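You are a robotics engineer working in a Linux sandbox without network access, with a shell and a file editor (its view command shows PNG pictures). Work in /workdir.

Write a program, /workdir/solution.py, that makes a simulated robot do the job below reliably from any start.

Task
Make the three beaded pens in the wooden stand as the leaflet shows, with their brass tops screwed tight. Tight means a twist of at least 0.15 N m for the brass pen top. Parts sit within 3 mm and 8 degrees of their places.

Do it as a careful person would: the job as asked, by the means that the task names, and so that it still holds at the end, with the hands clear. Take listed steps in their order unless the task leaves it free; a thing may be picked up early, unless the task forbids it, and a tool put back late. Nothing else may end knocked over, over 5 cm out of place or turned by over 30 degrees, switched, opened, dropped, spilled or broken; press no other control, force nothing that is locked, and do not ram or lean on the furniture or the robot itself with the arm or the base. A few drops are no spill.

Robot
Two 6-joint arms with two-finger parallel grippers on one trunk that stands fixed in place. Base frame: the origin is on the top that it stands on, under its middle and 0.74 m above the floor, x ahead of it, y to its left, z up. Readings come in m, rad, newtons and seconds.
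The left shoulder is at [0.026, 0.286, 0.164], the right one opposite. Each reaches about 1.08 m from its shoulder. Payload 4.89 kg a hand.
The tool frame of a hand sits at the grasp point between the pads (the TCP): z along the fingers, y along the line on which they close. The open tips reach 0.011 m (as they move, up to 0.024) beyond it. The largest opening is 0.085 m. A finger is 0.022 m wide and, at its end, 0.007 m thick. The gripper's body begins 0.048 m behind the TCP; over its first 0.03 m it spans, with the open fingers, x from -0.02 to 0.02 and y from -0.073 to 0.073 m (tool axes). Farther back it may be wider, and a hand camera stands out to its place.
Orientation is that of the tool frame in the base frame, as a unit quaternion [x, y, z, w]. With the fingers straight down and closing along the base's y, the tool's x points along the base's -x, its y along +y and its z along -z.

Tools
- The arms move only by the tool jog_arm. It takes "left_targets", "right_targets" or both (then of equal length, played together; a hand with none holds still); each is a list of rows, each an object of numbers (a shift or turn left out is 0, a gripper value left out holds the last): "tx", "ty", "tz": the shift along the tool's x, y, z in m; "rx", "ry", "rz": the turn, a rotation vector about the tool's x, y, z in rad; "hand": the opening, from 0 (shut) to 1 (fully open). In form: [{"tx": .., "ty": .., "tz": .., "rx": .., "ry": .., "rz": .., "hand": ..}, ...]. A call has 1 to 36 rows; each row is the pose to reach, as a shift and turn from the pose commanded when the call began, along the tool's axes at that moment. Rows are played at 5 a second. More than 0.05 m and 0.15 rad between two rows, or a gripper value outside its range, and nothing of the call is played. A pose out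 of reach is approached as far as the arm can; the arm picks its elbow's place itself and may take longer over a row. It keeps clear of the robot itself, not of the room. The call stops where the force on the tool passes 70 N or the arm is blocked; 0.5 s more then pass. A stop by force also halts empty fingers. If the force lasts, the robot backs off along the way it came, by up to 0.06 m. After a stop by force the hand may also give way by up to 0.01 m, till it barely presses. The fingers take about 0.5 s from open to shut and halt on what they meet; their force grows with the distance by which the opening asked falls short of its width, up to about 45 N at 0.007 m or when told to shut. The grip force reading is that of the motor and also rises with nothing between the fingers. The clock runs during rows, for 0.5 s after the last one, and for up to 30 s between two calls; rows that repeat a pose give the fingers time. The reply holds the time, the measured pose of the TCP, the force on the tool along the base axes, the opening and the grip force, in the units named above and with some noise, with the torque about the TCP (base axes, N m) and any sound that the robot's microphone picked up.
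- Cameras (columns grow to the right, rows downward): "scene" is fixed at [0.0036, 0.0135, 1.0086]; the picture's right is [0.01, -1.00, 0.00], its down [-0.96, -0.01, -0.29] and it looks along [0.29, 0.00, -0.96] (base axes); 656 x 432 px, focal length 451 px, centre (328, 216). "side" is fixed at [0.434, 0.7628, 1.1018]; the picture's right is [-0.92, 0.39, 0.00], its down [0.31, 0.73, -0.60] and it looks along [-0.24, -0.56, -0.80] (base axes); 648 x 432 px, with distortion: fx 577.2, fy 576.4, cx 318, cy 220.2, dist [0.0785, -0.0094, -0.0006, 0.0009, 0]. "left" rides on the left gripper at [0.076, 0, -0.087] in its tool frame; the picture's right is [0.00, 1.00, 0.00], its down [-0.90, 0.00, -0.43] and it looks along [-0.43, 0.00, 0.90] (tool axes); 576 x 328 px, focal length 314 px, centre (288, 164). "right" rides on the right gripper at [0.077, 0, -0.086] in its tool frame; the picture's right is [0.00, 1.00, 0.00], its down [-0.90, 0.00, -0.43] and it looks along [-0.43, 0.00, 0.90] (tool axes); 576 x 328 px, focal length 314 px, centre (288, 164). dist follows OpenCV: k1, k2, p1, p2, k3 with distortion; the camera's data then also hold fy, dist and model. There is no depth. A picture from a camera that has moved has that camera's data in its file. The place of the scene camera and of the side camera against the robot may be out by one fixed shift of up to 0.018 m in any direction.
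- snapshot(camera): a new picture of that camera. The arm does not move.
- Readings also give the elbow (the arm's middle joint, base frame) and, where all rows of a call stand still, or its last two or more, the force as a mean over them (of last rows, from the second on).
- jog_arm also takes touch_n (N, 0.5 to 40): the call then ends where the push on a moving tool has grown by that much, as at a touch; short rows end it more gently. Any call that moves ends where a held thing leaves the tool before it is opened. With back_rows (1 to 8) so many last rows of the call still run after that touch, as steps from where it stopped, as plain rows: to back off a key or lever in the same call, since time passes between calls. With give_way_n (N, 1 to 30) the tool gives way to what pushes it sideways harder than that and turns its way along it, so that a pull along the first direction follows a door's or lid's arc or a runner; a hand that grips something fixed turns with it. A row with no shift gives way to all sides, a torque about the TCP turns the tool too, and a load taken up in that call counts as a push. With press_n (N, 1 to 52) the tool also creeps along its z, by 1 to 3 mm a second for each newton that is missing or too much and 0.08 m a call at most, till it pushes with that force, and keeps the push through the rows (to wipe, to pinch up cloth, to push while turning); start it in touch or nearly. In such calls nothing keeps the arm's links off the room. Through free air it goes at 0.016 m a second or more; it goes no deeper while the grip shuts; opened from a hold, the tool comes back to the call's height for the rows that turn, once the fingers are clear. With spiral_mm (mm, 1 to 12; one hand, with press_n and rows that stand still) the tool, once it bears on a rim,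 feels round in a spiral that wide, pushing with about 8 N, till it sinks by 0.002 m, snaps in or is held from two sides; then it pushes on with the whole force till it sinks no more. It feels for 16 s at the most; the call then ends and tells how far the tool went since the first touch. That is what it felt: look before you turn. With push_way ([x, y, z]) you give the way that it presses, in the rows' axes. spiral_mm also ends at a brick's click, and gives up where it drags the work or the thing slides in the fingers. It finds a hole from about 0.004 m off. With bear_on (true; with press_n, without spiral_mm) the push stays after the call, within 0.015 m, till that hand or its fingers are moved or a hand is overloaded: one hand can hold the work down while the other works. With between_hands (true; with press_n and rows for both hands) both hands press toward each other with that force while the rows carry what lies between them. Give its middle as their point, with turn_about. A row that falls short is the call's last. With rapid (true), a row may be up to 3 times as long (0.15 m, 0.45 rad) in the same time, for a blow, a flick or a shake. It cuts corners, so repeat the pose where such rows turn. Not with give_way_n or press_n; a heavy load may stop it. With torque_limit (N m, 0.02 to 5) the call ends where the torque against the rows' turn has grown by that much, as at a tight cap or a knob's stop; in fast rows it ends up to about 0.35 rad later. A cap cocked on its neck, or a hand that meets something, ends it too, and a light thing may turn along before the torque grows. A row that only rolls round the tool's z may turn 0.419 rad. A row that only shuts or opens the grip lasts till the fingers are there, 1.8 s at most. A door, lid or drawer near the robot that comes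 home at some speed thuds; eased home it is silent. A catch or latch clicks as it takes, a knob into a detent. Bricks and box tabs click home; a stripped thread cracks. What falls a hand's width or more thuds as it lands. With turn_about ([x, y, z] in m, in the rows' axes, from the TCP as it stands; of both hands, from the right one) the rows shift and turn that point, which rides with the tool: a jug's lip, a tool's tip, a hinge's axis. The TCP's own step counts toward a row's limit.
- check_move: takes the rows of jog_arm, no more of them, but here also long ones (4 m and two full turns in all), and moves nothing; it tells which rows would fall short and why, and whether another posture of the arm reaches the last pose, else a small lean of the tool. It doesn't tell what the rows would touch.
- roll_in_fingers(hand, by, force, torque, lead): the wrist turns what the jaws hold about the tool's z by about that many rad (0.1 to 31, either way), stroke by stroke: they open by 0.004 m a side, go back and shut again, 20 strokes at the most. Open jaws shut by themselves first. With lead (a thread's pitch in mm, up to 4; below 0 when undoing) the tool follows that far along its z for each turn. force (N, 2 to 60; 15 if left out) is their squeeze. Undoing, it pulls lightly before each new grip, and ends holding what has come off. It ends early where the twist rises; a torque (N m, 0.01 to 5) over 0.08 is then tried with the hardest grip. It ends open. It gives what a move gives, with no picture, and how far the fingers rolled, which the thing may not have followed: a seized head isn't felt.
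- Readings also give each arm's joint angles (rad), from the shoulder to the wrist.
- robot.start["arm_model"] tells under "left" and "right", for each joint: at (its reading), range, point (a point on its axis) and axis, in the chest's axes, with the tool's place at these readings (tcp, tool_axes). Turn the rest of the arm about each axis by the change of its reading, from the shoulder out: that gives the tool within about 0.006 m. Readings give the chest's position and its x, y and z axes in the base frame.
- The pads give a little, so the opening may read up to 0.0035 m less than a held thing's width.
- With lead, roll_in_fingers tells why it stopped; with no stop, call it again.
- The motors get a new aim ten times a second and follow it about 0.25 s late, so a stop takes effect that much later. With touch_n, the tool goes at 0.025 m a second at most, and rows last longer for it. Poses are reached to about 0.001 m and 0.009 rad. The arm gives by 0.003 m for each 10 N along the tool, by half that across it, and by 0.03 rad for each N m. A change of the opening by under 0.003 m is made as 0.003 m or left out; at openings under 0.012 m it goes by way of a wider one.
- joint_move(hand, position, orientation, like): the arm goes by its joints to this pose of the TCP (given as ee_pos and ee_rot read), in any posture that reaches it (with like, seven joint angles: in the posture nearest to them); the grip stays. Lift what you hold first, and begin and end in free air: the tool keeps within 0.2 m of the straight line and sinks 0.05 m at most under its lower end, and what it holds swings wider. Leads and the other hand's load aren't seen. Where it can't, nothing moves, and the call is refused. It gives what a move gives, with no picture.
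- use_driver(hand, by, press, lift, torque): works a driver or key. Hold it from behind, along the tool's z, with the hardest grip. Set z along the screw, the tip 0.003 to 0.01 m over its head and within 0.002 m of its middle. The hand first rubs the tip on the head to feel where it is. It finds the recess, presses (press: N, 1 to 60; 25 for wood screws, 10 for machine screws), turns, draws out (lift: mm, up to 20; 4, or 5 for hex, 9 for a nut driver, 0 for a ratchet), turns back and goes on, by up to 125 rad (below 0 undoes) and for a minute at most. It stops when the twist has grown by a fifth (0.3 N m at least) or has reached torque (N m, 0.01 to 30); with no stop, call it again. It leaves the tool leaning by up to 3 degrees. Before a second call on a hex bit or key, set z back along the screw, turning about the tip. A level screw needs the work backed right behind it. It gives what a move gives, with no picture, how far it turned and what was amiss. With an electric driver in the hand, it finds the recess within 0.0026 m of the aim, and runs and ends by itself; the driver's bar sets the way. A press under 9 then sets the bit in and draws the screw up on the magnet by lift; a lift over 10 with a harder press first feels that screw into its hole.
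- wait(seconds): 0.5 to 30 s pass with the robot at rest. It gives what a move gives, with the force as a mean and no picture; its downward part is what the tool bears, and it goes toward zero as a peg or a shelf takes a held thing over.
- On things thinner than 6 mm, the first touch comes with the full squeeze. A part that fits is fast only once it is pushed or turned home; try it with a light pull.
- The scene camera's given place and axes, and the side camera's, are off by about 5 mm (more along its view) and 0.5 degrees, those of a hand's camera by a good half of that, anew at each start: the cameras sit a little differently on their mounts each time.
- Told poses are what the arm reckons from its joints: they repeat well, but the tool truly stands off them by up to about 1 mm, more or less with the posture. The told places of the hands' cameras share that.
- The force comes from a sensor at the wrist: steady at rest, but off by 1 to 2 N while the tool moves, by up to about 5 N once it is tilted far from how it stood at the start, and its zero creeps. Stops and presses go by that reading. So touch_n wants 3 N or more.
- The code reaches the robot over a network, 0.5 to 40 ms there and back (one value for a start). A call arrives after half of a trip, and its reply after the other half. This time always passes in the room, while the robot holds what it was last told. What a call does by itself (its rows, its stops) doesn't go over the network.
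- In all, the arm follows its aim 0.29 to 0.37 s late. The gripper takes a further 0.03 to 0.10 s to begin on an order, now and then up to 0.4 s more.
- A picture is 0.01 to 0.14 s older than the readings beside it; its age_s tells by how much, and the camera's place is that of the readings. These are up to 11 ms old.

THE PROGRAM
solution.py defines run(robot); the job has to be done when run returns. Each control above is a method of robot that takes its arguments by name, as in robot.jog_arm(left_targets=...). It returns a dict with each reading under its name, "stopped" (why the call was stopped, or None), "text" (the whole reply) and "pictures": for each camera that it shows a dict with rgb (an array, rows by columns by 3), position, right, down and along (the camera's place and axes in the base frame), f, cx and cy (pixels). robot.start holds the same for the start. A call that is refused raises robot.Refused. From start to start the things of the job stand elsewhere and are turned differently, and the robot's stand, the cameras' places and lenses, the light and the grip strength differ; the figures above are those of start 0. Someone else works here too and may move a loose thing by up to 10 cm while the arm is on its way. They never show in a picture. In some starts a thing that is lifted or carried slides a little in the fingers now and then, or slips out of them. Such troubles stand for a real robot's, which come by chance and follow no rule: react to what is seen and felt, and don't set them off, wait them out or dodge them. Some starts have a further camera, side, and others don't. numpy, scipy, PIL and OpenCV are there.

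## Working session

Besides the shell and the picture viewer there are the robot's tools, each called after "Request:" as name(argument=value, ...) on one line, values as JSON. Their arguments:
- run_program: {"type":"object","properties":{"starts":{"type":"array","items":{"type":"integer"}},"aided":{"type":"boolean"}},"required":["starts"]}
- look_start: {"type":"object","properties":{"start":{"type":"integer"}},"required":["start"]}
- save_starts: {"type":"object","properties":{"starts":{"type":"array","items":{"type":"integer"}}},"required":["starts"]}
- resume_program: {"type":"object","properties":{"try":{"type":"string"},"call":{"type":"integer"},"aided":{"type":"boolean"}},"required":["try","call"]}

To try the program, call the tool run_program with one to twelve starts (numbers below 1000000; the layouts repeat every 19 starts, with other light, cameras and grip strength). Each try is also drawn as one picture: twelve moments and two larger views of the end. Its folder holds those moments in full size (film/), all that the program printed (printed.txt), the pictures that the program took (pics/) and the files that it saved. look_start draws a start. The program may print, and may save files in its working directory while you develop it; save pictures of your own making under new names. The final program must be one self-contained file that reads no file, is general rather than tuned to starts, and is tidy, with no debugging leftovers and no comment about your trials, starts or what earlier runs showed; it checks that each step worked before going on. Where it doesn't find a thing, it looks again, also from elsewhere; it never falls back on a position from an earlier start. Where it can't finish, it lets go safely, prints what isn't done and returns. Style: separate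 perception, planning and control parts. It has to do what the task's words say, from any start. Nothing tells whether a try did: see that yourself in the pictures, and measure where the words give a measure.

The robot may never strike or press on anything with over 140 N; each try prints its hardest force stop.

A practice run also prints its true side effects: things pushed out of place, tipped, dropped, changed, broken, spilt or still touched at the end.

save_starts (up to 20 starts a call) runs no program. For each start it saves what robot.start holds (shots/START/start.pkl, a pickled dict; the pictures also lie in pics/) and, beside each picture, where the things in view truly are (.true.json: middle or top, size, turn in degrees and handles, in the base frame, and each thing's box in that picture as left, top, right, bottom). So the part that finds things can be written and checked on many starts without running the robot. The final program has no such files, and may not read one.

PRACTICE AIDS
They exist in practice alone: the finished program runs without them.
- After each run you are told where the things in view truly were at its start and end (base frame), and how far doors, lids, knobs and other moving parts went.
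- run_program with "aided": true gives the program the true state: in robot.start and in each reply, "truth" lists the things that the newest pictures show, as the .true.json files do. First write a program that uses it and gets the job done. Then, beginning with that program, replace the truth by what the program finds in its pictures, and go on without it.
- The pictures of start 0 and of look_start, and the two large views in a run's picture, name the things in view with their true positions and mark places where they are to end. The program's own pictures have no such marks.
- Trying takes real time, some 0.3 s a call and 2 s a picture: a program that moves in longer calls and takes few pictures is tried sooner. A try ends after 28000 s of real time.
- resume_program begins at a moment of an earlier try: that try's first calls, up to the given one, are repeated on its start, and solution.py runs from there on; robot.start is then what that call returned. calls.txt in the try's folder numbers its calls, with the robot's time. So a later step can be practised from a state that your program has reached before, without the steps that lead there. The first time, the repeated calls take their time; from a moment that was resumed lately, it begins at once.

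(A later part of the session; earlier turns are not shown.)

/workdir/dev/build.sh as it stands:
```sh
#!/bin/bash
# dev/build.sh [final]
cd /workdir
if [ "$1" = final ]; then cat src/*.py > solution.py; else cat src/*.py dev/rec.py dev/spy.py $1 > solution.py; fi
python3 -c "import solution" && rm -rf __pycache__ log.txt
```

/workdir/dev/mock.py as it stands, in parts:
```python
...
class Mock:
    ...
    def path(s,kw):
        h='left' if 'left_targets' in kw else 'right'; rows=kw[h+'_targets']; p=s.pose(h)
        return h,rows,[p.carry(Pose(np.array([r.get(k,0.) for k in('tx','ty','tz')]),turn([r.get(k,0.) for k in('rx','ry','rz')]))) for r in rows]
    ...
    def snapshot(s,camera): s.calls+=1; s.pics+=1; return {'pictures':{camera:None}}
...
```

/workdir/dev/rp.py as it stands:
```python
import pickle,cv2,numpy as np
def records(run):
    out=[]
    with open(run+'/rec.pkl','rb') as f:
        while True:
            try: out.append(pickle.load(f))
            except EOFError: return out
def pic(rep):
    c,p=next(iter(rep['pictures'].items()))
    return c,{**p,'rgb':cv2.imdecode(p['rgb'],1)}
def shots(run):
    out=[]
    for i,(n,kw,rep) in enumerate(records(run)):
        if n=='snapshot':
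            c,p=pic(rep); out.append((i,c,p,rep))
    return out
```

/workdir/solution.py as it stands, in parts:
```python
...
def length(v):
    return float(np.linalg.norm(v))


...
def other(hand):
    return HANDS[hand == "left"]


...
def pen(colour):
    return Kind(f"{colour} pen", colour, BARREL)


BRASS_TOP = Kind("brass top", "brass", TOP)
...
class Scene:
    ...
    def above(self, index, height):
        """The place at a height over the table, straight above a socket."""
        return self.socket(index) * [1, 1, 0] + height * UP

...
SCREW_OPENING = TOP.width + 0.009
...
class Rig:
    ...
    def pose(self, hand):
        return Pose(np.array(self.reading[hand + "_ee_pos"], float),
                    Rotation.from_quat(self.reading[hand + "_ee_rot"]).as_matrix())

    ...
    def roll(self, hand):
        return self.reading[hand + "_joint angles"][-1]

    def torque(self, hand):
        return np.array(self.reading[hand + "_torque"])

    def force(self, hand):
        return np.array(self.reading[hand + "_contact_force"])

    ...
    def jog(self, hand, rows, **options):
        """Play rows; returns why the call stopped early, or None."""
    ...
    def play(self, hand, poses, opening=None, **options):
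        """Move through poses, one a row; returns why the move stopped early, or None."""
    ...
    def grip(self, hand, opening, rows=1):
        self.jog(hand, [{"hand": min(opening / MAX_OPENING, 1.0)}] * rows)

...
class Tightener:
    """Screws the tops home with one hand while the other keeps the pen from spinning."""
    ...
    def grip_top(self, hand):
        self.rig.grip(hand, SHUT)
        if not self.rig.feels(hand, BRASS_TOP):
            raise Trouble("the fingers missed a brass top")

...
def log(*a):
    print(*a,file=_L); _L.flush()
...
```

```bash
cd /workdir; cat dev/rec.py; ls dev; head -40 dev/e19.py; grep -n "rel\|yaw" runs/022_start0/log.txt | tail -50 | cut -c1-200
```

```text
# ---- dev recorder ----
import pickle as _pk, time as _tm, traceback as _tb
_L=open('log.txt','w')
def log(*a):
    print(*a,file=_L); _L.flush()
class _Rec:
    def __init__(s,r):
        s._r=r; s.Refused=r.Refused; s.start=dict(r.start); s.f=open('rec.pkl','wb'); s.n=0; s.truth=None
        s._save('start',{},s.start)
    def _save(s,name,kw,rep):
        d=dict(rep)
        if d.get('truth'): s.truth=d['truth']
        s.t=d.get('time',getattr(s,'t',0))
        d['pictures']={c:{**p,'rgb':cv2.imencode('.png',p['rgb'])[1]} for c,p in rep.get('pictures',{}).items() if name!='start'}
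        _pk.dump((name,kw,d),s.f); s.f.flush()
    def __getattr__(s,name):
        fn=getattr(s._r,name)
        def call(**kw):
            s.n+=1
            try: rep=fn(**kw)
            except s.Refused as e:
                _pk.dump((name,kw,str(e)),s.f); log('REFUSED',name,e); raise
            s._save(name,kw,rep); return rep
        return call
C
L
S
base.py
build.sh
data.py
e1.py
e10.py
e11.py
e12.py
e13.py
e14.py
e15.py
e16.py
e17.py
e18.py
e19.py
e2.py
e3.py
e4.py
e5.py
e6.py
e7.py
e8.py
e9.py
lib.py
mock.py
mont.py
rec.py
rp.py
spy.py
sub.py
z.py

_T=[None]
def _note(self,hand,low,tag):
    rig=self.rig; r=rig.reading; self.crew.look(hand); tr=_truth(_T[0].kind,_T[0].pose.p)
    log(' ',tag,'dz %.1f'%(1000*(rig.pose(hand).p-low.p)[2]),'F',r[hand+'_contact_force'],'op %.1f'%(1000*rig.opening(hand)),tr and 'z %.0f tilt %s it %s'%(1000*tr['centre'][2],tr.get('tilt'),_mm(rig.pose(hand).to_local(tr['centre']))))
_tug=Picker.tug; _po=Picker.pull_off
def _tug2(self,hand,low,idle):
    d=1000*(self.rig.pose(hand).p-low.p)[2]; n=_R[0].n; r=_tug(self,hand,low,idle); _note(self,hand,low,'pull from %.1f calls %d'%(d,_R[0].n-n)); return r
def _po2(self,hand,grasp,thing):
    _T[0]=thing; tip=min(self.rig.pose(other(hand)).to_base(tip_corners(0.)),key=lambda c:c[2])
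    log('VARIANT pitch %.2f tip %.1f lever %.2f'%(angle_between(grasp.pose.R[:,2],-UP),1000*grasp.pose.to_base(tip_corners(.018))[:,2].min(),leverage(self.scene.board_near(thing.pose.p).pose,tip,thing.pose.p)))
    return _po(self,hand,grasp,thing)
Picker.tug=_tug2; Picker.pull_off=_po2
def run(robot):
    _R[0]=r=_Rec(robot)
    try:
        job=Job(r); c=job.crew; c.rise(); c.survey()
        kind=bead('red','round') if c.scene.stand.p[1]>-.06 else bead('blue','round')
        for n in range(3):
            try:
                if n: job.regroup(0,1)
                h=job.picker.fetch(kind); log('FETCHED',h); break
            except Trouble as e: log('GAVE UP',e)
    except Exception: log(_tb.format_exc()); print(_tb.format_exc()[-300:])
    log('END calls %d t %.0f'%(r.n,r.t))
1:top -143.0 pen -15.0 rel -128 z 0.145
2:hand 0 0.0156 44.9 [-0.06, 0.07, 0.0] [0.12, 0.04, -0.2] top -143.0 pen -15.0 rel -128 z 0.145
3:0.05 roll -2.946 Tz R 0.010 L [0.15, -0.04, -0.17] top -146.0 pen -15.0 rel -131 z 0.145  []
4:0.10 roll -2.894 Tz R 0.050 L [0.09, 0.01, -0.23] top -149.0 pen -15.0 rel -134 z 0.145  []
5:0.15 roll -2.848 Tz R 0.070 L [0.07, 0.01, -0.22] top -151.0 pen -15.0 rel -136 z 0.145  []
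6:0.20 roll -2.800 Tz R 0.110 L [0.08, 0.0, -0.26] top -154.0 pen -15.0 rel -139 z 0.145  []
7:0.25 roll -2.747 Tz R 0.140 L [0.09, 0.04, -0.38] top -157.0 pen -15.0 rel -142 z 0.145  []
8:0.30 roll -2.697 Tz R 0.170 L [0.06, 0.02, -0.34] top -160.0 pen -15.0 rel -145 z 0.145  []
9:0.35 roll -2.649 Tz R 0.200 L [0.05, 0.03, -0.38] top -163.0 pen -15.0 rel -148 z 0.145  []
10:0.40 roll -2.604 Tz R 0.220 L [0.08, 0.02, -0.4] top -165.0 pen -16.0 rel -149 z 0.145  []
11:0.45 roll -2.555 Tz R 0.250 L [0.07, -0.02, -0.39] top -168.0 pen -16.0 rel -152 z 0.145  []
12:0.50 roll -2.498 Tz R 0.250 L [0.05, 0.03, -0.45] top -171.0 pen -18.0 rel -153 z 0.145  []
13:0.55 roll -2.452 Tz R 0.240 L [0.07, -0.02, -0.4] top -174.0 pen -20.0 rel -154 z 0.145  []
14:0.60 roll -2.407 Tz R 0.220 L [0.08, 0.03, -0.4] top -176.0 pen -23.0 rel -153 z 0.145  []
15:hand 0.29 0.0248 0.0 [0.0, 0.06, 0.01] [0.05, 0.05, -0.17] top -176.0 pen -22.0 rel -154 z 0.145
16:hand 0 0.016 44.6 [-0.03, 0.02, 0.01] [0.08, 0.0, -0.17] top -176.0 pen -22.0 rel -154 z 0.145
17:0.56 roll -2.428 Tz R -0.150 L [0.06, 0.01, 0.01] top -175.0 pen -22.0 rel -153 z 0.145  []
18:0.52 roll -2.470 Tz R -0.160 L [0.09, -0.02, 0.02] top -175.0 pen -22.0 rel -153 z 0.145  []
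19:0.48 roll -2.508 Tz R -0.150 L [0.09, 0.0, 0.02] top -175.0 pen -22.0 rel -153 z 0.145  []
20:0.44 roll -2.548 Tz R -0.150 L [0.09, -0.01, 0.03] top -175.0 pen -22.0 rel -153 z 0.145  []
21:0.40 roll -2.590 Tz R -0.150 L [0.1, 0.01, -0.02] top -175.0 pen -22.0 rel -153 z 0.145  []
22:0.36 roll -2.632 Tz R -0.120 L [0.13, -0.04, -0.03] top -175.0 pen -22.0 rel -153 z 0.145  []
23:0.32 roll -2.670 Tz R -0.150 L [0.09, -0.03, -0.02] top -174.0 pen -21.0 rel -153 z 0.145  []
24:0.28 roll -2.710 Tz R -0.180 L [0.14, -0.04, 0.02] top -174.0 pen -21.0 rel -153 z 0.145  []
25:0.16 roll -2.831 Tz R -0.180 L [0.09, 0.01, 0.02] top -168.0 pen -15.0 rel -153 z 0.145  []
26:0.04 roll -2.946 Tz R -0.220 L [0.11, 0.02, 0.06] top -162.0 pen -9.0 rel -153 z 0.145  []
27:-0.08 roll -3.054 Tz R -0.230 L [0.05, -0.14, 0.05] top -156.0 pen -5.0 rel -151 z 0.145  []
28:-0.20 roll -3.054 Tz R -0.210 L [0.07, -0.16, 0.04] top -156.0 pen -5.0 rel -151 z 0.145  []
29:hand 0.29 0.0245 0.0 [-0.02, 0.07, 0.0] [0.11, 0.05, -0.2] top -157.0 pen -5.0 rel -152 z 0.145
30:hand 0 0.0156 44.8 [-0.15, 0.0, -0.01] [0.04, -0.06, -0.25] top -157.0 pen -5.0 rel -152 z 0.145
31:-0.12 roll -2.985 Tz R 0.190 L [0.03, -0.07, -0.4] top -160.0 pen -8.0 rel -152 z 0.145  []
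32:-0.04 roll -2.909 Tz R 0.210 L [0.03, -0.08, -0.42] top -163.0 pen -11.0 rel -152 z 0.145  []
33:0.04 roll -2.822 Tz R 0.240 L [-0.06, -0.08, -0.47] top -167.0 pen -15.0 rel -152 z 0.145  []
34:0.12 roll -2.749 Tz R 0.210 L [-0.02, -0.03, -0.43] top -171.0 pen -18.0 rel -153 z 0.145  []
35:0.20 roll -2.662 Tz R 0.200 L [-0.07, -0.08, -0.41] top -176.0 pen -22.0 rel -154 z 0.145  []
36:0.28 roll -2.585 Tz R 0.190 L [-0.01, -0.06, -0.38] top 180.0 pen -27.0 rel -153 z 0.145  []
37:0.36 roll -2.508 Tz R 0.200 L [-0.03, 0.0, -0.4] top 175.0 pen -31.0 rel -154 z 0.145  []
38:0.44 roll -2.431 Tz R 0.230 L [-0.06, -0.07, -0.41] top 171.0 pen -35.0 rel -154 z 0.145  []
39:0.52 roll -2.347 Tz R 0.260 L [-0.05, -0.08, -0.44] top 166.0 pen -40.0 rel -154 z 0.145  []
40:0.60 roll -2.271 Tz R 0.220 L [-0.05, -0.08, -0.36] top 162.0 pen -44.0 rel -154 z 0.145  []
41:0.68 roll -2.190 Tz R 0.190 L [-0.03, -0.02, -0.36] top 157.0 pen -49.0 rel -154 z 0.145  []
42:0.76 roll -2.108 Tz R 0.180 L [-0.03, -0.13, -0.35] top 153.0 pen -54.0 rel -153 z 0.145  []
43:0.84 roll -2.028 Tz R 0.230 L [-0.17, -0.04, -0.38] top 148.0 pen -58.0 rel -154 z 0.145  []
44:0.92 roll -1.951 Tz R 0.240 L [-0.15, 0.01, -0.42] top 144.0 pen -62.0 rel -154 z 0.145  []
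45:hand 0.29 0.0245 0.1 [0.0, 0.06, 0.01] [0.09, 0.0, -0.18] top 145.0 pen -62.0 rel -153 z 0.145
```

```bash
cd /workdir; cat dev/e11.py | head -60; python3 - <<'E'
import sys; sys.path.insert(0,'/workdir/dev')
from rp import *
from scipy.spatial.transform import Rotation
def show(r,i):
    rep=records(r)[i][2]
    for h in('left','right'):
        R=Rotation.from_quat(rep[h+'_ee_rot']).as_matrix(); print(r,h,rep[h+'_ee_pos'],'z',R[:,2].round(2),'op',rep[h+'_opening'],'grip',rep[h+'_finger_force'],'F',rep[h+'_contact_force'])
show('runs/022_start0',8)
for r in ('runs/034_start135','runs/034_start148','runs/034_start151'):
    R=records(r); i=[i for i,(n,kw,rep) in enumerate(R) if [{'rz':.06}]*3 in kw.values()][6]; show(r,i)
E
grep -n -A4 "def tip_reach" src/p_arm.py; grep -n "hold_barrel" runs/034*/log.txt | head -5
```

```text
def run(robot):
    r=_Rec(robot); h='right'; st={'a':0}
    def rel():
        T=r.snapshot(camera='side')['truth']
        top=min((t for t in T if 'top' in t['name']),key=lambda t:length(np.array(t['centre'][:2])-[.22,.023]))
        pen=[t for t in T if 'gold' in t['name']][0]
        return 'top %s pen %s rel %.0f z %s'%(top['yaw'],pen['yaw'],(top['yaw']-pen['yaw']+180)%360-180,top['centre'][2])
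    def step(d,n=3,snap=True):
        rep=r.jog_arm(right_targets=[{'rz':d}]*n); st['a']+=d
        log('%.2f roll %.3f Tz R %.3f L %s'%(st['a'],rep['right_joint angles'][-1],rep['right_torque'][2],rep['left_torque']),rel() if snap else '',rep['stopped'] or '',[l for l in rep['text'].split('\n') if 'sound' in l or 'heard' in l])
    def hand(v):
        rep=r.jog_arm(right_targets=[{'hand':v}]); log('hand',v,rep['right_opening'],rep['right_finger_force'],rep['right_torque'],rep['left_torque'],rel())
    log(rel()); hand(0)
    for i in range(12): step(.05)
    hand(.29); hand(0)
    for i in range(8): step(-.04)
    for i in range(4): step(-.12)
    hand(.29); hand(0)
    for i in range(14): step(.08)
    hand(.29)
runs/022_start0 left [0.228, 0.0306, 0.0705] z [-0.62 -0.62 -0.47] op 0.0095 grip 45.0 F [2.6, 0.5, 1.5]
runs/022_start0 right [0.22, 0.0227, 0.164] z [ 0.  0. -1.] op 0.0156 grip 45.0 F [-0.2, 0.3, 1.5]
runs/034_start135 left [0.2384, 0.0185, 0.0708] z [-0.65 -0.6  -0.47] op 0.0096 grip 43.1 F [-2.4, 2.0, 1.7]
runs/034_start135 right [0.2294, 0.0105, 0.1638] z [-0.  0. -1.] op 0.0155 grip 42.6 F [1.9, -0.4, -0.2]
runs/034_start148 left [0.2659, -0.0029, 0.0697] z [ 0.78 -0.42 -0.47] op 0.01 grip 41.3 F [-0.3, 2.5, 2.0]
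runs/034_start148 right [0.276, -0.009, 0.1644] z [-0.    0.01 -1.  ] op 0.0159 grip 40.7 F [-1.8, 1.5, -0.8]
runs/034_start151 left [0.3671, 0.0079, 0.0706] z [-0.25 -0.85 -0.47] op 0.0099 grip 37.7 F [0.4, -1.4, 2.1]
runs/034_start151 right [0.3633, -0.0034, 0.1632] z [ 0.  0. -1.] op 0.0156 grip 37.9 F [-0.1, 0.6, -0.4]
10:def tip_reach(opening):
11-    """How far the finger tips stand beyond the TCP; they swing forward as they shut."""
12-    swing = 0.037 - (MAX_OPENING - opening) / 2
13-    return np.sqrt(0.0575 ** 2 - swing ** 2) - 0.033
14-
runs/034_start135/log.txt:245:  #520 t864 hold_barrel left span 5.8
runs/034_start135/log.txt:254:  #595 t1007 hold_barrel right span 6.0
runs/034_start135/log.txt:265:  #701 t1196 hold_barrel right span 5.8
runs/034_start136/log.txt:276:  #580 t944 hold_barrel left span 5.8
runs/034_start136/log.txt:286:  #668 t1101 hold_barrel left span 5.8
```

```bash
cd /workdir; cat > tmp/tq2.py <<'E'
import sys,glob; sys.path.insert(0,'/workdir/dev')
from rp import *
from scipy.spatial.transform import Rotation
rows_=[]
for r in sys.argv[1:]:
    R=records(r); idle=None; pens=[]; prev=-999; g=[]; info=[]
    for i,(n,kw,rep) in enumerate(R):
        if n!='jog_arm' or isinstance(rep,str): continue
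        h='left' if 'left_targets' in kw else 'right'; rows=kw[h+'_targets']
        z=Rotation.from_quat(rep[h+'_ee_rot']).as_matrix()[:,2]; t=-np.dot(rep[h+'_torque'],z); o='right' if h=='left' else 'left'
        if rows==[{'rz':.06}]*3:
            if i-prev>15: pens.append([]); info.append('%s%.0f/%.1f'%(o[0],np.degrees(np.arccos(-Rotation.from_quat(rep[o+'_ee_rot']).as_matrix()[2,2])),1000*rep[o+'_opening']))
            pens[-1].append(t-idle); prev=i; g.append(rep[o+'_finger_force'])
        elif rep[h+'_opening']>.02: idle=t
    if g: rows_.append((np.mean(g),r[5:],' '.join('%.3f'%np.convolve(p,[1/3]*3,'valid').max() for p in pens if len(p)>2),' '.join(info)))
for x in sorted(rows_): print('%.1f'%x[0],*x[1:])
E
python3 tmp/tq2.py runs/03[34]_* runs/02[45]_*
```

```text
33.7 033_start130 0.180 0.173 0.181 l62/10.0 l62/9.6 l62/9.6
33.8 024_start3 0.191 0.183 0.170 l62/9.5 l62/9.5 r62/9.5
33.8 024_start4 0.175 0.180 0.173 r62/10.1 r62/9.7 l62/9.7
33.8 033_start118 0.186 0.181 0.174 r62/10.0 r62/9.6 l62/9.6
34.8 034_start147 0.190 0.177 0.189 l62/10.0 l62/10.0 l62/9.6
34.8 033_start127 0.176 0.180 0.177 l62/9.5 l62/9.5 r62/9.5
35.8 033_start125 0.186 0.180 0.174 r62/9.6 r62/9.9 l62/9.6
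35.8 033_start117 0.182 0.173 0.196 l62/9.7 l62/9.7 r62/9.9
35.8 033_start122 0.173 0.190 0.183 l62/9.5 r62/9.5 r62/10.1
35.9 024_start17 0.187 0.173 0.164 l63/10.0 l62/9.7 l62/9.7
36.8 024_start9 0.164 0.177 0.181 l62/10.0 l62/9.6 r62/9.6
36.8 034_start142 0.187 0.177 0.180 l63/9.6 l58/9.6 r62/10.0
36.9 024_start5 0.197 0.176 l62/9.7 l62/9.7
36.9 034_start150 0.183 0.194 0.197 l62/9.6 l62/9.6 l61/9.6
37.8 034_start151 0.170 0.183 0.187 l62/9.7 l62/9.7 r62/9.7
37.8 024_start7 0.177 0.175 0.177 r61/9.6 r62/9.6 l62/9.6
37.8 033_start115 0.183 0.170 0.183 l58/10.0 l62/9.6 l62/9.6
37.8 025_start24 0.183 0.183 0.203 l62/9.7 l62/9.7 l62/10.0
37.8 024_start16 0.187 0.183 l62/10.0 l62/10.0
38.7 034_start144 0.183 0.176 0.183 r62/10.0 r62/9.6 l62/9.6
38.8 034_start136 0.183 0.180 0.181 l62/9.7 l62/9.7 r62/9.7
38.8 025_start15 0.192 0.183 0.177 l62/9.6 r62/9.6 r62/9.6
39.8 033_start114 0.173 0.190 0.180 l62/9.7 r58/9.7 r62/10.1
39.8 025_start8 0.187 0.180 0.180 l62/9.6 r62/9.6 r62/9.9
39.9 033_start119 0.217 0.195 0.209 l62/9.5 l62/9.5 r62/9.5
40.7 034_start148 0.187 0.197 0.194 l62/9.6 r62/9.6 r62/9.6
40.8 025_start20 0.206 0.199 0.200 l62/10.1 l62/10.1 l62/9.7
41.8 024_start14 0.184 0.173 0.192 l62/9.6 l62/9.9 l62/9.6
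41.8 033_start120 0.180 0.187 0.181 l62/9.6 l62/9.6 l62/9.6
41.8 025_start10 0.180 0.187 0.177 l62/9.6 l62/9.6 r62/9.6
41.8 025_start22 0.180 0.189 0.191 l62/9.5 l62/10.1 r62/9.5
41.8 034_start145 0.193 0.207 0.190 l62/9.6 l62/9.9 l62/9.6
41.8 025_start12 0.190 0.180 0.187 l62/9.6 l62/9.6 l62/9.6
42.8 024_start2 0.192 0.186 0.177 l62/10.1 r62/9.5 r62/9.5
42.8 034_start135 0.190 0.170 0.180 l62/9.6 r62/9.6 r62/9.6
43.8 034_start146 0.193 0.187 0.179 l62/9.7 l62/10.1 r62/9.7
43.8 034_start139 0.190 0.194 0.180 l62/9.6 l62/10.0 l62/9.6
43.9 024_start18 0.184 0.180 0.198 l62/9.6 l62/9.6 l62/9.6
44.8 033_start121 0.173 0.177 0.186 r62/9.6 r62/9.6 l62/10.0
45.8 034_start143 0.175 0.177 0.184 l62/9.5 l62/9.5 r62/9.5
45.8 033_start116 0.177 0.177 0.174 l62/10.1 r62/10.1 r62/9.5
```

```bash
cd /workdir; cat > dev/e20.py <<'E'

RECIPE=tuple((p[0],BRASS_TOP) for p in RECIPE)
Tightener.confirm=Tightener.straighten=lambda *a:None
_IDX=[0]; _ti=Tightener.tighten
def _ti2(s,i): _IDX[0]=i; return _ti(s,i)
Tightener.tighten=_ti2
def _rel(self,hand):
    p=self.scene.above(_IDX[0],.1); top=pen=None
    for cam in (other(hand),hand,'scene'):
        T=self.rig.robot.snapshot(camera=cam)['truth']
        near=[t for t in T if length(np.array(t['centre'][:2])-p[:2])<.01]
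        top=next((t for t in near if 'top' in t['name']),top); pen=next((t for t in near if 'beadable' in t['name']),pen)
        if top and pen: return 'top %4.0f pen %4.0f rel %4.0f'%(top['yaw'],pen['yaw'],(pen['yaw']-top['yaw'])%360)
    return 'unseen'
_sc=Tightener.screw
def _screw(self,hand,start,span):
    rig=self.rig; _sc(self,hand,start,span); log('EXP pen',_IDX[0],'after standard',_rel(self,hand))
    roll0=rig.roll(hand)
    def stroke(tag,calls,**kw):
        idle=rig.torque(hand); r0=rig.roll(hand); p0=rig.pose(hand); self.grip_top(hand); T=[]
        for rows in calls:
            st=rig.jog(hand,rows,**kw); T.append('%.0f%s'%(100*(idle-rig.torque(hand))@rig.pose(hand).R[:,2],'!' if st else ''))
        a=abs(rig.roll(hand)-r0); F=rig.force(hand); rig.grip(hand,SCREW_OPENING)
        log('EXP',tag,'turned %.0f'%np.degrees(a),_rel(self,hand),'T',' '.join(T),'Fz %.0f'%F[2])
        rig.jog(hand,[{"rz": float(m)} for m in np.linspace(0,-a,int(a/.4)+2)[1:]]); rig.play(hand,[p0]*3)
    ramp=lambda step,n,**k:[{'rz':step*(i+1),**k} for i in range(n)]
    sp=min(span,1.6)
    stroke('slow',[ramp(.04,int(sp/.04*.6))])
    stroke('medium',[ramp(.15,int(sp/.15))])
    stroke('fast',[ramp(.4,int(sp/.4))])
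    stroke('fast limit .22',[ramp(.4,int(sp/.4))],torque_limit=.22)
    stroke('press 1.5mm static',[[{'tz':.0015}]*2]+[[{'rz':.08,'tz':.0001}]*3]*8)
    try: stroke('rapid',[ramp(.44,int(sp/.44))],rapid=True)
    except Trouble as e: log('EXP',e); rig.grip(hand,SCREW_OPENING)
Tightener.screw=_screw
E
dev/build.sh dev/e20.py
```

```text
(no output)
```

Request:
run_program(starts=[0,130,116], aided=true)

```text
start 0: the program ran to its end; ended at 909 s after 532 calls; force stops 0; side effects: none; picture: runs/035_start0/film.png
truly, at the start (base frame, m): wooden pen stand middle [0.209, -0.041, 0.02], turned -100.0 degrees; red round bead middle [0.244, 0.248, 0.016], turned 38.0 degrees; white disc bead middle [0.305, 0.17, 0.018], turned -90.0 degrees; green faceted bead middle [0.255, 0.332, 0.007], turned 65.0 degrees; gold beadable pen middle [0.29, -0.35, 0.075], turned -90.0 degrees; teal faceted bead middle [0.394, 0.318, 0.007], turned -153.0 degrees; blue round bead middle [0.306, 0.017, 0.008], turned -170.0 degrees; orange disc bead middle [0.305, 0.23, 0.018], turned -90.0 degrees; pink beadable pen middle [0.29, -0.23, 0.075], turned -90.0 degrees; yellow disc bead middle [0.195, 0.23, 0.018], turned -90.0 degrees; purple faceted bead middle [0.142, 0.253, 0.007], turned 156.0 degrees; pink round bead middle [0.247, 0.192, 0.016], turned -170.0 degrees; blue beadable pen middle [0.29, -0.29, 0.075], turned -90.0 degrees; brass pen top middle [0.375, -0.28, 0.008], turned 44.0 degrees; brass pen top middle [0.241, -0.243, 0.016], turned -9.0 degrees; brass pen top middle [0.238, -0.333, 0.016], turned 167.0 degrees
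truly, at the end (base frame, m): wooden pen stand middle [0.211, -0.042, 0.02], turned -100.0 degrees; red round bead middle [0.244, 0.248, 0.016], turned 38.0 degrees; white disc bead middle [0.305, 0.17, 0.018], turned -90.0 degrees; green faceted bead middle [0.255, 0.332, 0.007], turned 65.0 degrees; gold beadable pen middle [0.222, 0.022, 0.075], turned 5.0 degrees; teal faceted bead middle [0.394, 0.318, 0.007], turned -153.0 degrees; blue round bead middle [0.306, 0.017, 0.008], turned -170.0 degrees; orange disc bead middle [0.305, 0.23, 0.018], turned -90.0 degrees; pink beadable pen middle [0.209, -0.042, 0.075], turned -19.0 degrees; yellow disc bead middle [0.195, 0.23, 0.018], turned -90.0 degrees; purple faceted bead middle [0.142, 0.253, 0.007], turned 156.0 degrees; pink round bead middle [0.247, 0.192, 0.016], turned -170.0 degrees; blue beadable pen middle [0.2, -0.106, 0.075], turned -85.0 degrees; brass pen top middle [0.206, -0.041, 0.145], turned 130.0 degrees; brass pen top middle [0.2, -0.105, 0.145], turned 11.0 degrees; brass pen top middle [0.222, 0.022, 0.145], turned -150.0 degrees

start 130: the program ran to its end; ended at 1170 s after 708 calls; force stops 0; side effects: none; picture: runs/035_start130/film.png
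truly, at the start (base frame, m): wooden pen stand middle [0.195, -0.032, 0.02], turned -19.0 degrees; red round bead middle [0.2, 0.28, 0.021], turned -90.0 degrees; white disc bead middle [0.255, 0.22, 0.018], turned -90.0 degrees; green faceted bead middle [0.095, 0.27, 0.007], turned -4.0 degrees; gold beadable pen middle [0.24, -0.3, 0.075], turned -90.0 degrees; teal faceted bead middle [0.113, 0.087, 0.007], turned 168.0 degrees; blue round bead middle [0.074, 0.17, 0.008], turned 45.0 degrees; orange disc bead middle [0.255, 0.28, 0.018], turned -90.0 degrees; pink beadable pen middle [0.24, -0.18, 0.075], turned -90.0 degrees; yellow disc bead middle [0.145, 0.28, 0.018], turned -90.0 degrees; purple faceted bead middle [0.339, 0.306, 0.007], turned -143.0 degrees; pink round bead middle [0.215, 0.225, 0.016], turned 51.0 degrees; blue beadable pen middle [0.24, -0.24, 0.075], turned -90.0 degrees; brass pen top middle [0.055, -0.232, 0.008], turned 50.0 degrees; brass pen top middle [0.229, -0.27, 0.016], turned 122.0 degrees; brass pen top middle [0.163, -0.189, 0.017], turned 110.0 degrees
truly, at the end (base frame, m): wooden pen stand middle [0.197, -0.026, 0.02], turned -20.0 degrees; red round bead middle [0.2, 0.28, 0.021], turned -90.0 degrees; white disc bead middle [0.255, 0.22, 0.018], turned -90.0 degrees; green faceted bead middle [0.095, 0.27, 0.007], turned -4.0 degrees; gold beadable pen middle [0.135, -0.006, 0.075], turned -152.0 degrees; teal faceted bead middle [0.113, 0.087, 0.007], turned 168.0 degrees; blue round bead middle [0.074, 0.17, 0.008], turned 45.0 degrees; orange disc bead middle [0.255, 0.28, 0.018], turned -90.0 degrees; pink beadable pen middle [0.197, -0.026, 0.075], turned 142.0 degrees; yellow disc bead middle [0.145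, 0.28, 0.018], turned -90.0 degrees; purple faceted bead middle [0.339, 0.306, 0.007], turned -143.0 degrees; pink round bead middle [0.215, 0.225, 0.016], turned 51.0 degrees; blue beadable pen middle [0.257, -0.049, 0.075], turned -179.0 degrees; brass pen top middle [0.197, -0.026, 0.145], turned -95.0 degrees; brass pen top middle [0.255, -0.051, 0.145], turned -35.0 degrees; brass pen top middle [0.134, -0.009, 0.145], turned 52.0 degrees

start 116: the program ran to its end; ended at 999 s after 593 calls; force stops 0; side effects: none; picture: runs/035_start116/film.png
truly, at the start (base frame, m): wooden pen stand middle [0.252, -0.051, 0.02], turned -70.0 degrees; red round bead middle [0.25, 0.254, 0.021], turned -89.0 degrees; white disc bead middle [0.306, 0.195, 0.018], turned -89.0 degrees; green faceted bead middle [0.141, 0.009, 0.007], turned -54.0 degrees; gold beadable pen middle [0.29, -0.35, 0.075], turned -90.0 degrees; teal faceted bead middle [0.267, 0.085, 0.007], turned -111.0 degrees; blue round bead middle [0.305, 0.121, 0.008], turned 41.0 degrees; orange disc bead middle [0.305, 0.255, 0.018], turned -89.0 degrees; pink beadable pen middle [0.29, -0.23, 0.075], turned -90.0 degrees; yellow disc bead middle [0.195, 0.253, 0.018], turned -89.0 degrees; purple faceted bead middle [0.362, 0.313, 0.007], turned -128.0 degrees; pink round bead middle [0.251, 0.194, 0.021], turned -89.0 degrees; blue beadable pen middle [0.29, -0.29, 0.075], turned -90.0 degrees; brass pen top middle [0.358, -0.176, 0.008], turned 124.0 degrees; brass pen top middle [0.238, -0.266, 0.016], turned 107.0 degrees; brass pen top middle [0.221, -0.33, 0.016], turned -129.0 degrees
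truly, at the end (base frame, m): wooden pen stand middle [0.252, -0.053, 0.02], turned -70.0 degrees; red round bead middle [0.25, 0.254, 0.021], turned -89.0 degrees; white disc bead middle [0.306, 0.195, 0.018], turned -89.0 degrees; green faceted bead middle [0.141, 0.009, 0.007], turned -54.0 degrees; gold beadable pen middle [0.228, 0.007, 0.075], turned -116.0 degrees; teal faceted bead middle [0.267, 0.085, 0.007], turned -111.0 degrees; blue round bead middle [0.305, 0.121, 0.008], turned 41.0 degrees; orange disc bead middle [0.305, 0.255, 0.018], turned -89.0 degrees; pink beadable pen middle [0.253, -0.053, 0.075], turned 179.0 degrees; yellow disc bead middle [0.195, 0.253, 0.018], turned -89.0 degrees; purple faceted bead middle [0.362, 0.313, 0.007], turned -128.0 degrees; pink round bead middle [0.251, 0.194, 0.021], turned -89.0 degrees; blue beadable pen middle [0.273, -0.113, 0.075], turned -149.0 degrees; brass pen top middle [0.256, -0.052, 0.145], turned -23.0 degrees; brass pen top middle [0.271, -0.11, 0.145], turned 53.0 degrees; brass pen top middle [0.226, 0.006, 0.145], turned 156.0 degrees
```

```bash
cd /workdir; for d in runs/035_*; do echo "== $d"; grep "EXP\|wring\|TROUBLE\|spin\|STOP" $d/log.txt | cut -c1-150; done
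```

```text
== runs/035_start0
  #245 t436 spin stopped (span 5.8) z 163.4
  #255 t450 wring 0.210
EXP pen 0 after standard top -163 pen  -17 rel  146
EXP slow turned 55 top  143 pen  -67 rel  150 T 25 Fz 1
EXP medium turned 85 top   59 pen -151 rel  150 T 24 Fz 1
EXP fast turned 91 top  -32 pen  120 rel  152 T 22 Fz 1
EXP fast limit .22 turned 11 top  -52 pen  101 rel  153 T -15! Fz 0
EXP press 1.5mm static turned 37 top  -77 pen   79 rel  156 T 4 13 20 23 26 26 24 20 20 Fz 6
EXP rapid turned 75 top -151 pen    5 rel  156 T 26 Fz 1
  #359 t640 spin stopped (span 5.8) z 163.8
  #370 t655 wring 0.230
EXP pen 1 after standard top   80 pen  -69 rel  211
EXP slow turned 55 top   51 pen  -97 rel  212 T 11 Fz 0
EXP medium turned 85 top  -26 pen -175 rel  211 T 27 Fz 0
EXP fast turned 91 top -116 pen   95 rel  211 T 26 Fz -0
EXP fast limit .22 turned 6 top -121 pen   77 rel  198 T -7! Fz 0
EXP press 1.5mm static turned 36 top -156 pen   55 rel  211 T 1 9 11 12 25 25 23 16 19 Fz 5
EXP rapid turned 75 top  130 pen  -19 rel  211 T 25 Fz -0
  #470 t828 spin stopped (span 5.8) z 163.7
  #477 t838 wring 0.210
EXP pen 2 after standard top   -5 pen -105 rel  260
EXP slow turned 55 top  -59 pen -156 rel  263 T 25 Fz 0
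EXP medium turned 85 top -143 pen  120 rel  263 T 24 Fz 0
EXP fast turned 91 top  127 pen   30 rel  263 T 23 Fz 1
EXP fast limit .22 turned 9 top  110 pen   14 rel  264 T -19! Fz 0
EXP press 1.5mm static turned 36 top   84 pen  -12 rel  264 T -1 11 17 20 21 23 21 16 20 Fz 5
EXP rapid turned 75 top   10 pen  -85 rel  265 T 25 Fz 0
  #529 t903 jog STOP chest axes: [[1.0, 0.0, 0.0], [0.0, 1.0, 0.0], [0.0, 0.0, 1.0]] | None
== runs/035_start116
  #276 t501 spin stopped (span 5.8) z 163.1
  #293 t522 wring 0.195
EXP pen 0 after standard top -158 pen  -72 rel   86
EXP slow turned 54 top  148 pen -126 rel   86 T 16 Fz -0
EXP medium turned 86 top   63 pen  149 rel   86 T 12 Fz -0
EXP fast turned 91 top  -28 pen   59 rel   87 T 11 Fz -1
EXP fast limit .22 turned 91 top -119 pen  -32 rel   87 T 13 Fz -1
EXP press 1.5mm static turned 36 top -154 pen  -66 rel   88 T 1 19 22 22 18 12 19 21 23 Fz 4
EXP rapid turned 75 top  157 pen -115 rel   88 T 18 Fz -0
  #395 t703 spin stopped (span 6.0) z 164.2
  #412 t723 wring 0.165
  #421 t734 wring 0.205
EXP pen 1 after standard top   39 pen -119 rel  202
EXP slow turned 55 top  -15 pen -174 rel  201 T 10 Fz 2
EXP medium turned 85 top  -94 pen  107 rel  201 T 17 Fz 1
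EXP fast turned 92 top  176 pen   17 rel  201 T 16 Fz 1
EXP fast limit .22 turned 92 top   86 pen  -73 rel  201 T 17 Fz 1
EXP press 1.5mm static turned 37 top   50 pen -108 rel  202 T 1 18 15 15 17 19 19 16 14 Fz 6
EXP rapid turned 75 top  -23 pen  179 rel  202 T 14 Fz 1
  #522 t907 spin stopped (span 5.8) z 164.2
  #539 t929 wring 0.190
EXP pen 2 after standard top   99 pen -105 rel  156
EXP slow turned 55 top   44 pen -159 rel  157 T 11 Fz 1
EXP medium turned 85 top  -40 pen  117 rel  157 T 16 Fz 1
EXP fast turned 92 top -131 pen   27 rel  158 T 16 Fz 1
EXP fast limit .22 turned 92 top  139 pen  -64 rel  157 T 13 Fz 1
EXP press 1.5mm static turned 36 top  104 pen  -98 rel  158 T 0 11 14 17 21 16 11 12 17 Fz 6
EXP rapid turned 75 top   53 pen -149 rel  158 T 19 Fz 1
== runs/035_start130
  #298 t564 spin stopped (span 5.8) z 163.7
  #315 t585 wring 0.174
  #332 t606 wring 0.170
  #349 t626 wring 0.180
EXP pen 0 after standard top   72 pen -135 rel  153
EXP slow turned 55 top   19 pen  173 rel  154 T 16 Fz 1
EXP medium turned 86 top  -59 pen   96 rel  155 T 18 Fz 0
EXP fast turned 91 top -148 pen    6 rel  154 T 14 Fz 1
EXP fast limit .22 turned 51 top  156 pen  -48 rel  156 T -11! Fz 0
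EXP press 1.5mm static turned 36 top  123 pen  -81 rel  156 T -2 11 10 12 15 10 8 12 13 Fz 6
EXP rapid turned 75 top   50 pen -154 rel  156 T 20 Fz 0
  #450 t797 spin stopped (span 5.8) z 163.5
  #467 t819 wring 0.170
  #484 t839 wring 0.186
EXP pen 1 after standard top  -32 pen -155 rel  237
EXP slow turned 54 top  -86 pen  151 rel  237 T 15 Fz 1
EXP medium turned 86 top -166 pen   72 rel  238 T 19 Fz 1
EXP fast turned 92 top  104 pen  -19 rel  237 T 17 Fz 1
EXP fast limit .22 turned 92 top   13 pen -109 rel  238 T 18 Fz 1
EXP press 1.5mm static turned 36 top  -22 pen -145 rel  237 T -6 16 18 15 16 19 15 16 10 Fz 6
EXP rapid turned 75 top  -96 pen  141 rel  237 T 16 Fz 1
  #585 t1015 spin stopped (span 5.8) z 163.6
  #602 t1036 wring 0.160
  #619 t1056 wring 0.150
  #636 t1076 wring 0.164
  #653 t1096 wring 0.185
EXP pen 2 after standard top   10 pen -135 rel  215
EXP slow turned 55 top  -44 pen  171 rel  215 T 14 Fz 1
EXP medium turned 86 top -122 pen   93 rel  215 T 18 Fz 1
EXP fast turned 92 top  148 pen    4 rel  216 T 17 Fz 1
EXP fast limit .22 turned 92 top   58 pen  -85 rel  217 T 17 Fz 4
EXP press 1.5mm static turned 37 top   23 pen -120 rel  217 T -0 18 18 11 13 17 19 19 14 Fz 6
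EXP rapid turned 76 top  -36 pen -179 rel  217 T 10 Fz 1
```

```bash
cd /workdir; dev/build.sh final; python3 - <<'E'
import ast,re,collections
src=open('/workdir/solution.py').read(); T=ast.parse(src)
words=collections.Counter(re.findall(r'[A-Za-z_]\w*',re.sub(r'""".*?"""','',src,flags=re.S)))
defs=[]
for n in ast.walk(T):
    if isinstance(n,(ast.FunctionDef,ast.ClassDef)): defs.append(n.name)
    if isinstance(n,(ast.Module,ast.ClassDef)):
        for b in n.body:
            if isinstance(b,ast.Assign):
                defs+=[x.id for t in b.targets for x in ast.walk(t) if isinstance(x,ast.Name)]
            if isinstance(b,ast.AnnAssign): defs.append(b.target.id)
print('unused',[d for d in defs if words[d]<2 and not d.startswith('__')])
for f in ast.walk(T):
    if isinstance(f,ast.FunctionDef):
        used={x.id for x in ast.walk(f) if isinstance(x,ast.Name) and isinstance(x.ctx,ast.Load)}
        st={x.id for x in ast.walk(f) if isinstance(x,ast.Name) and isinstance(x.ctx,ast.Store)}|{a.arg for a in f.args.args}
        if u:=st-used-{'_','self'}: print(f.name,u)
E
python3 -m pyflakes solution.py 2>&1 | head; grep -n "#" solution.py | grep -v "# ====" | cut -c1-160; grep -n -i "print(\|open(\|truth\|start [0-9]\|trial\|debug" solution.py; wc -l solution.py; awk 'length>120' solution.py | wc -l; tail -c 200 solution.py | cat -A | tail -3
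```

```text
unused []
python3.13: No module named pyflakes
22:# Geometry
121:# The kit
193:# The stand, the boards that the kit comes on and the leaflet; their origins lie on the table.
209:# A pen from the middle of its barrel: its point, the shoulder that the beads rest on, the end of its rod.
216:# How far the rod reaches into a top that rests on it and into one that is screwed home, and the thread's pitch.
221:# The leaflet: the pens from left to right, seen from the stand's brass plate, and their parts from below.
229:# Perception: pictures
232:# Hues as (log red/green, log blue/green) against the table's, and how pale a sheen may make them.
365:# Perception: fitting outlines to edges
474:# Perception: calibrating a hand camera
477:# Straight edges of an open finger in mm from the middle of its pad's end: from, to, toward the lighter side.
528:# Perception: finding things on the table
746:# Perception: close looks
1007:        clearer = max(fit, rod, key=support_of) if rod.support > 0.15 else rod  # An empty socket looks like a barrel.
1049:# Perception: what is known of the table
1248:# Planning: the robot's shape
1403:# Planning: clear paths
1566:# Planning: grasps, looks and placings
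1943:# Control: the robot's calls
1962:    LEAST_TURN = 0.012  # The wrist does not follow smaller turns, and asking for them only shifts the tool.
2078:# Control: moving among the things, and looking at them
2252:# Control: the steps of the job
2711:            print(f"Gave up: {trouble}.")
2713:        print("Not done:", "; ".join(words for words, *_ in steps) + ".")
2713 solution.py
0
            print(f"Gave up: {trouble}.")$
    if steps := job.steps_left():$
        print("Not done:", "; ".join(words for words, *_ in steps) + ".")$
```

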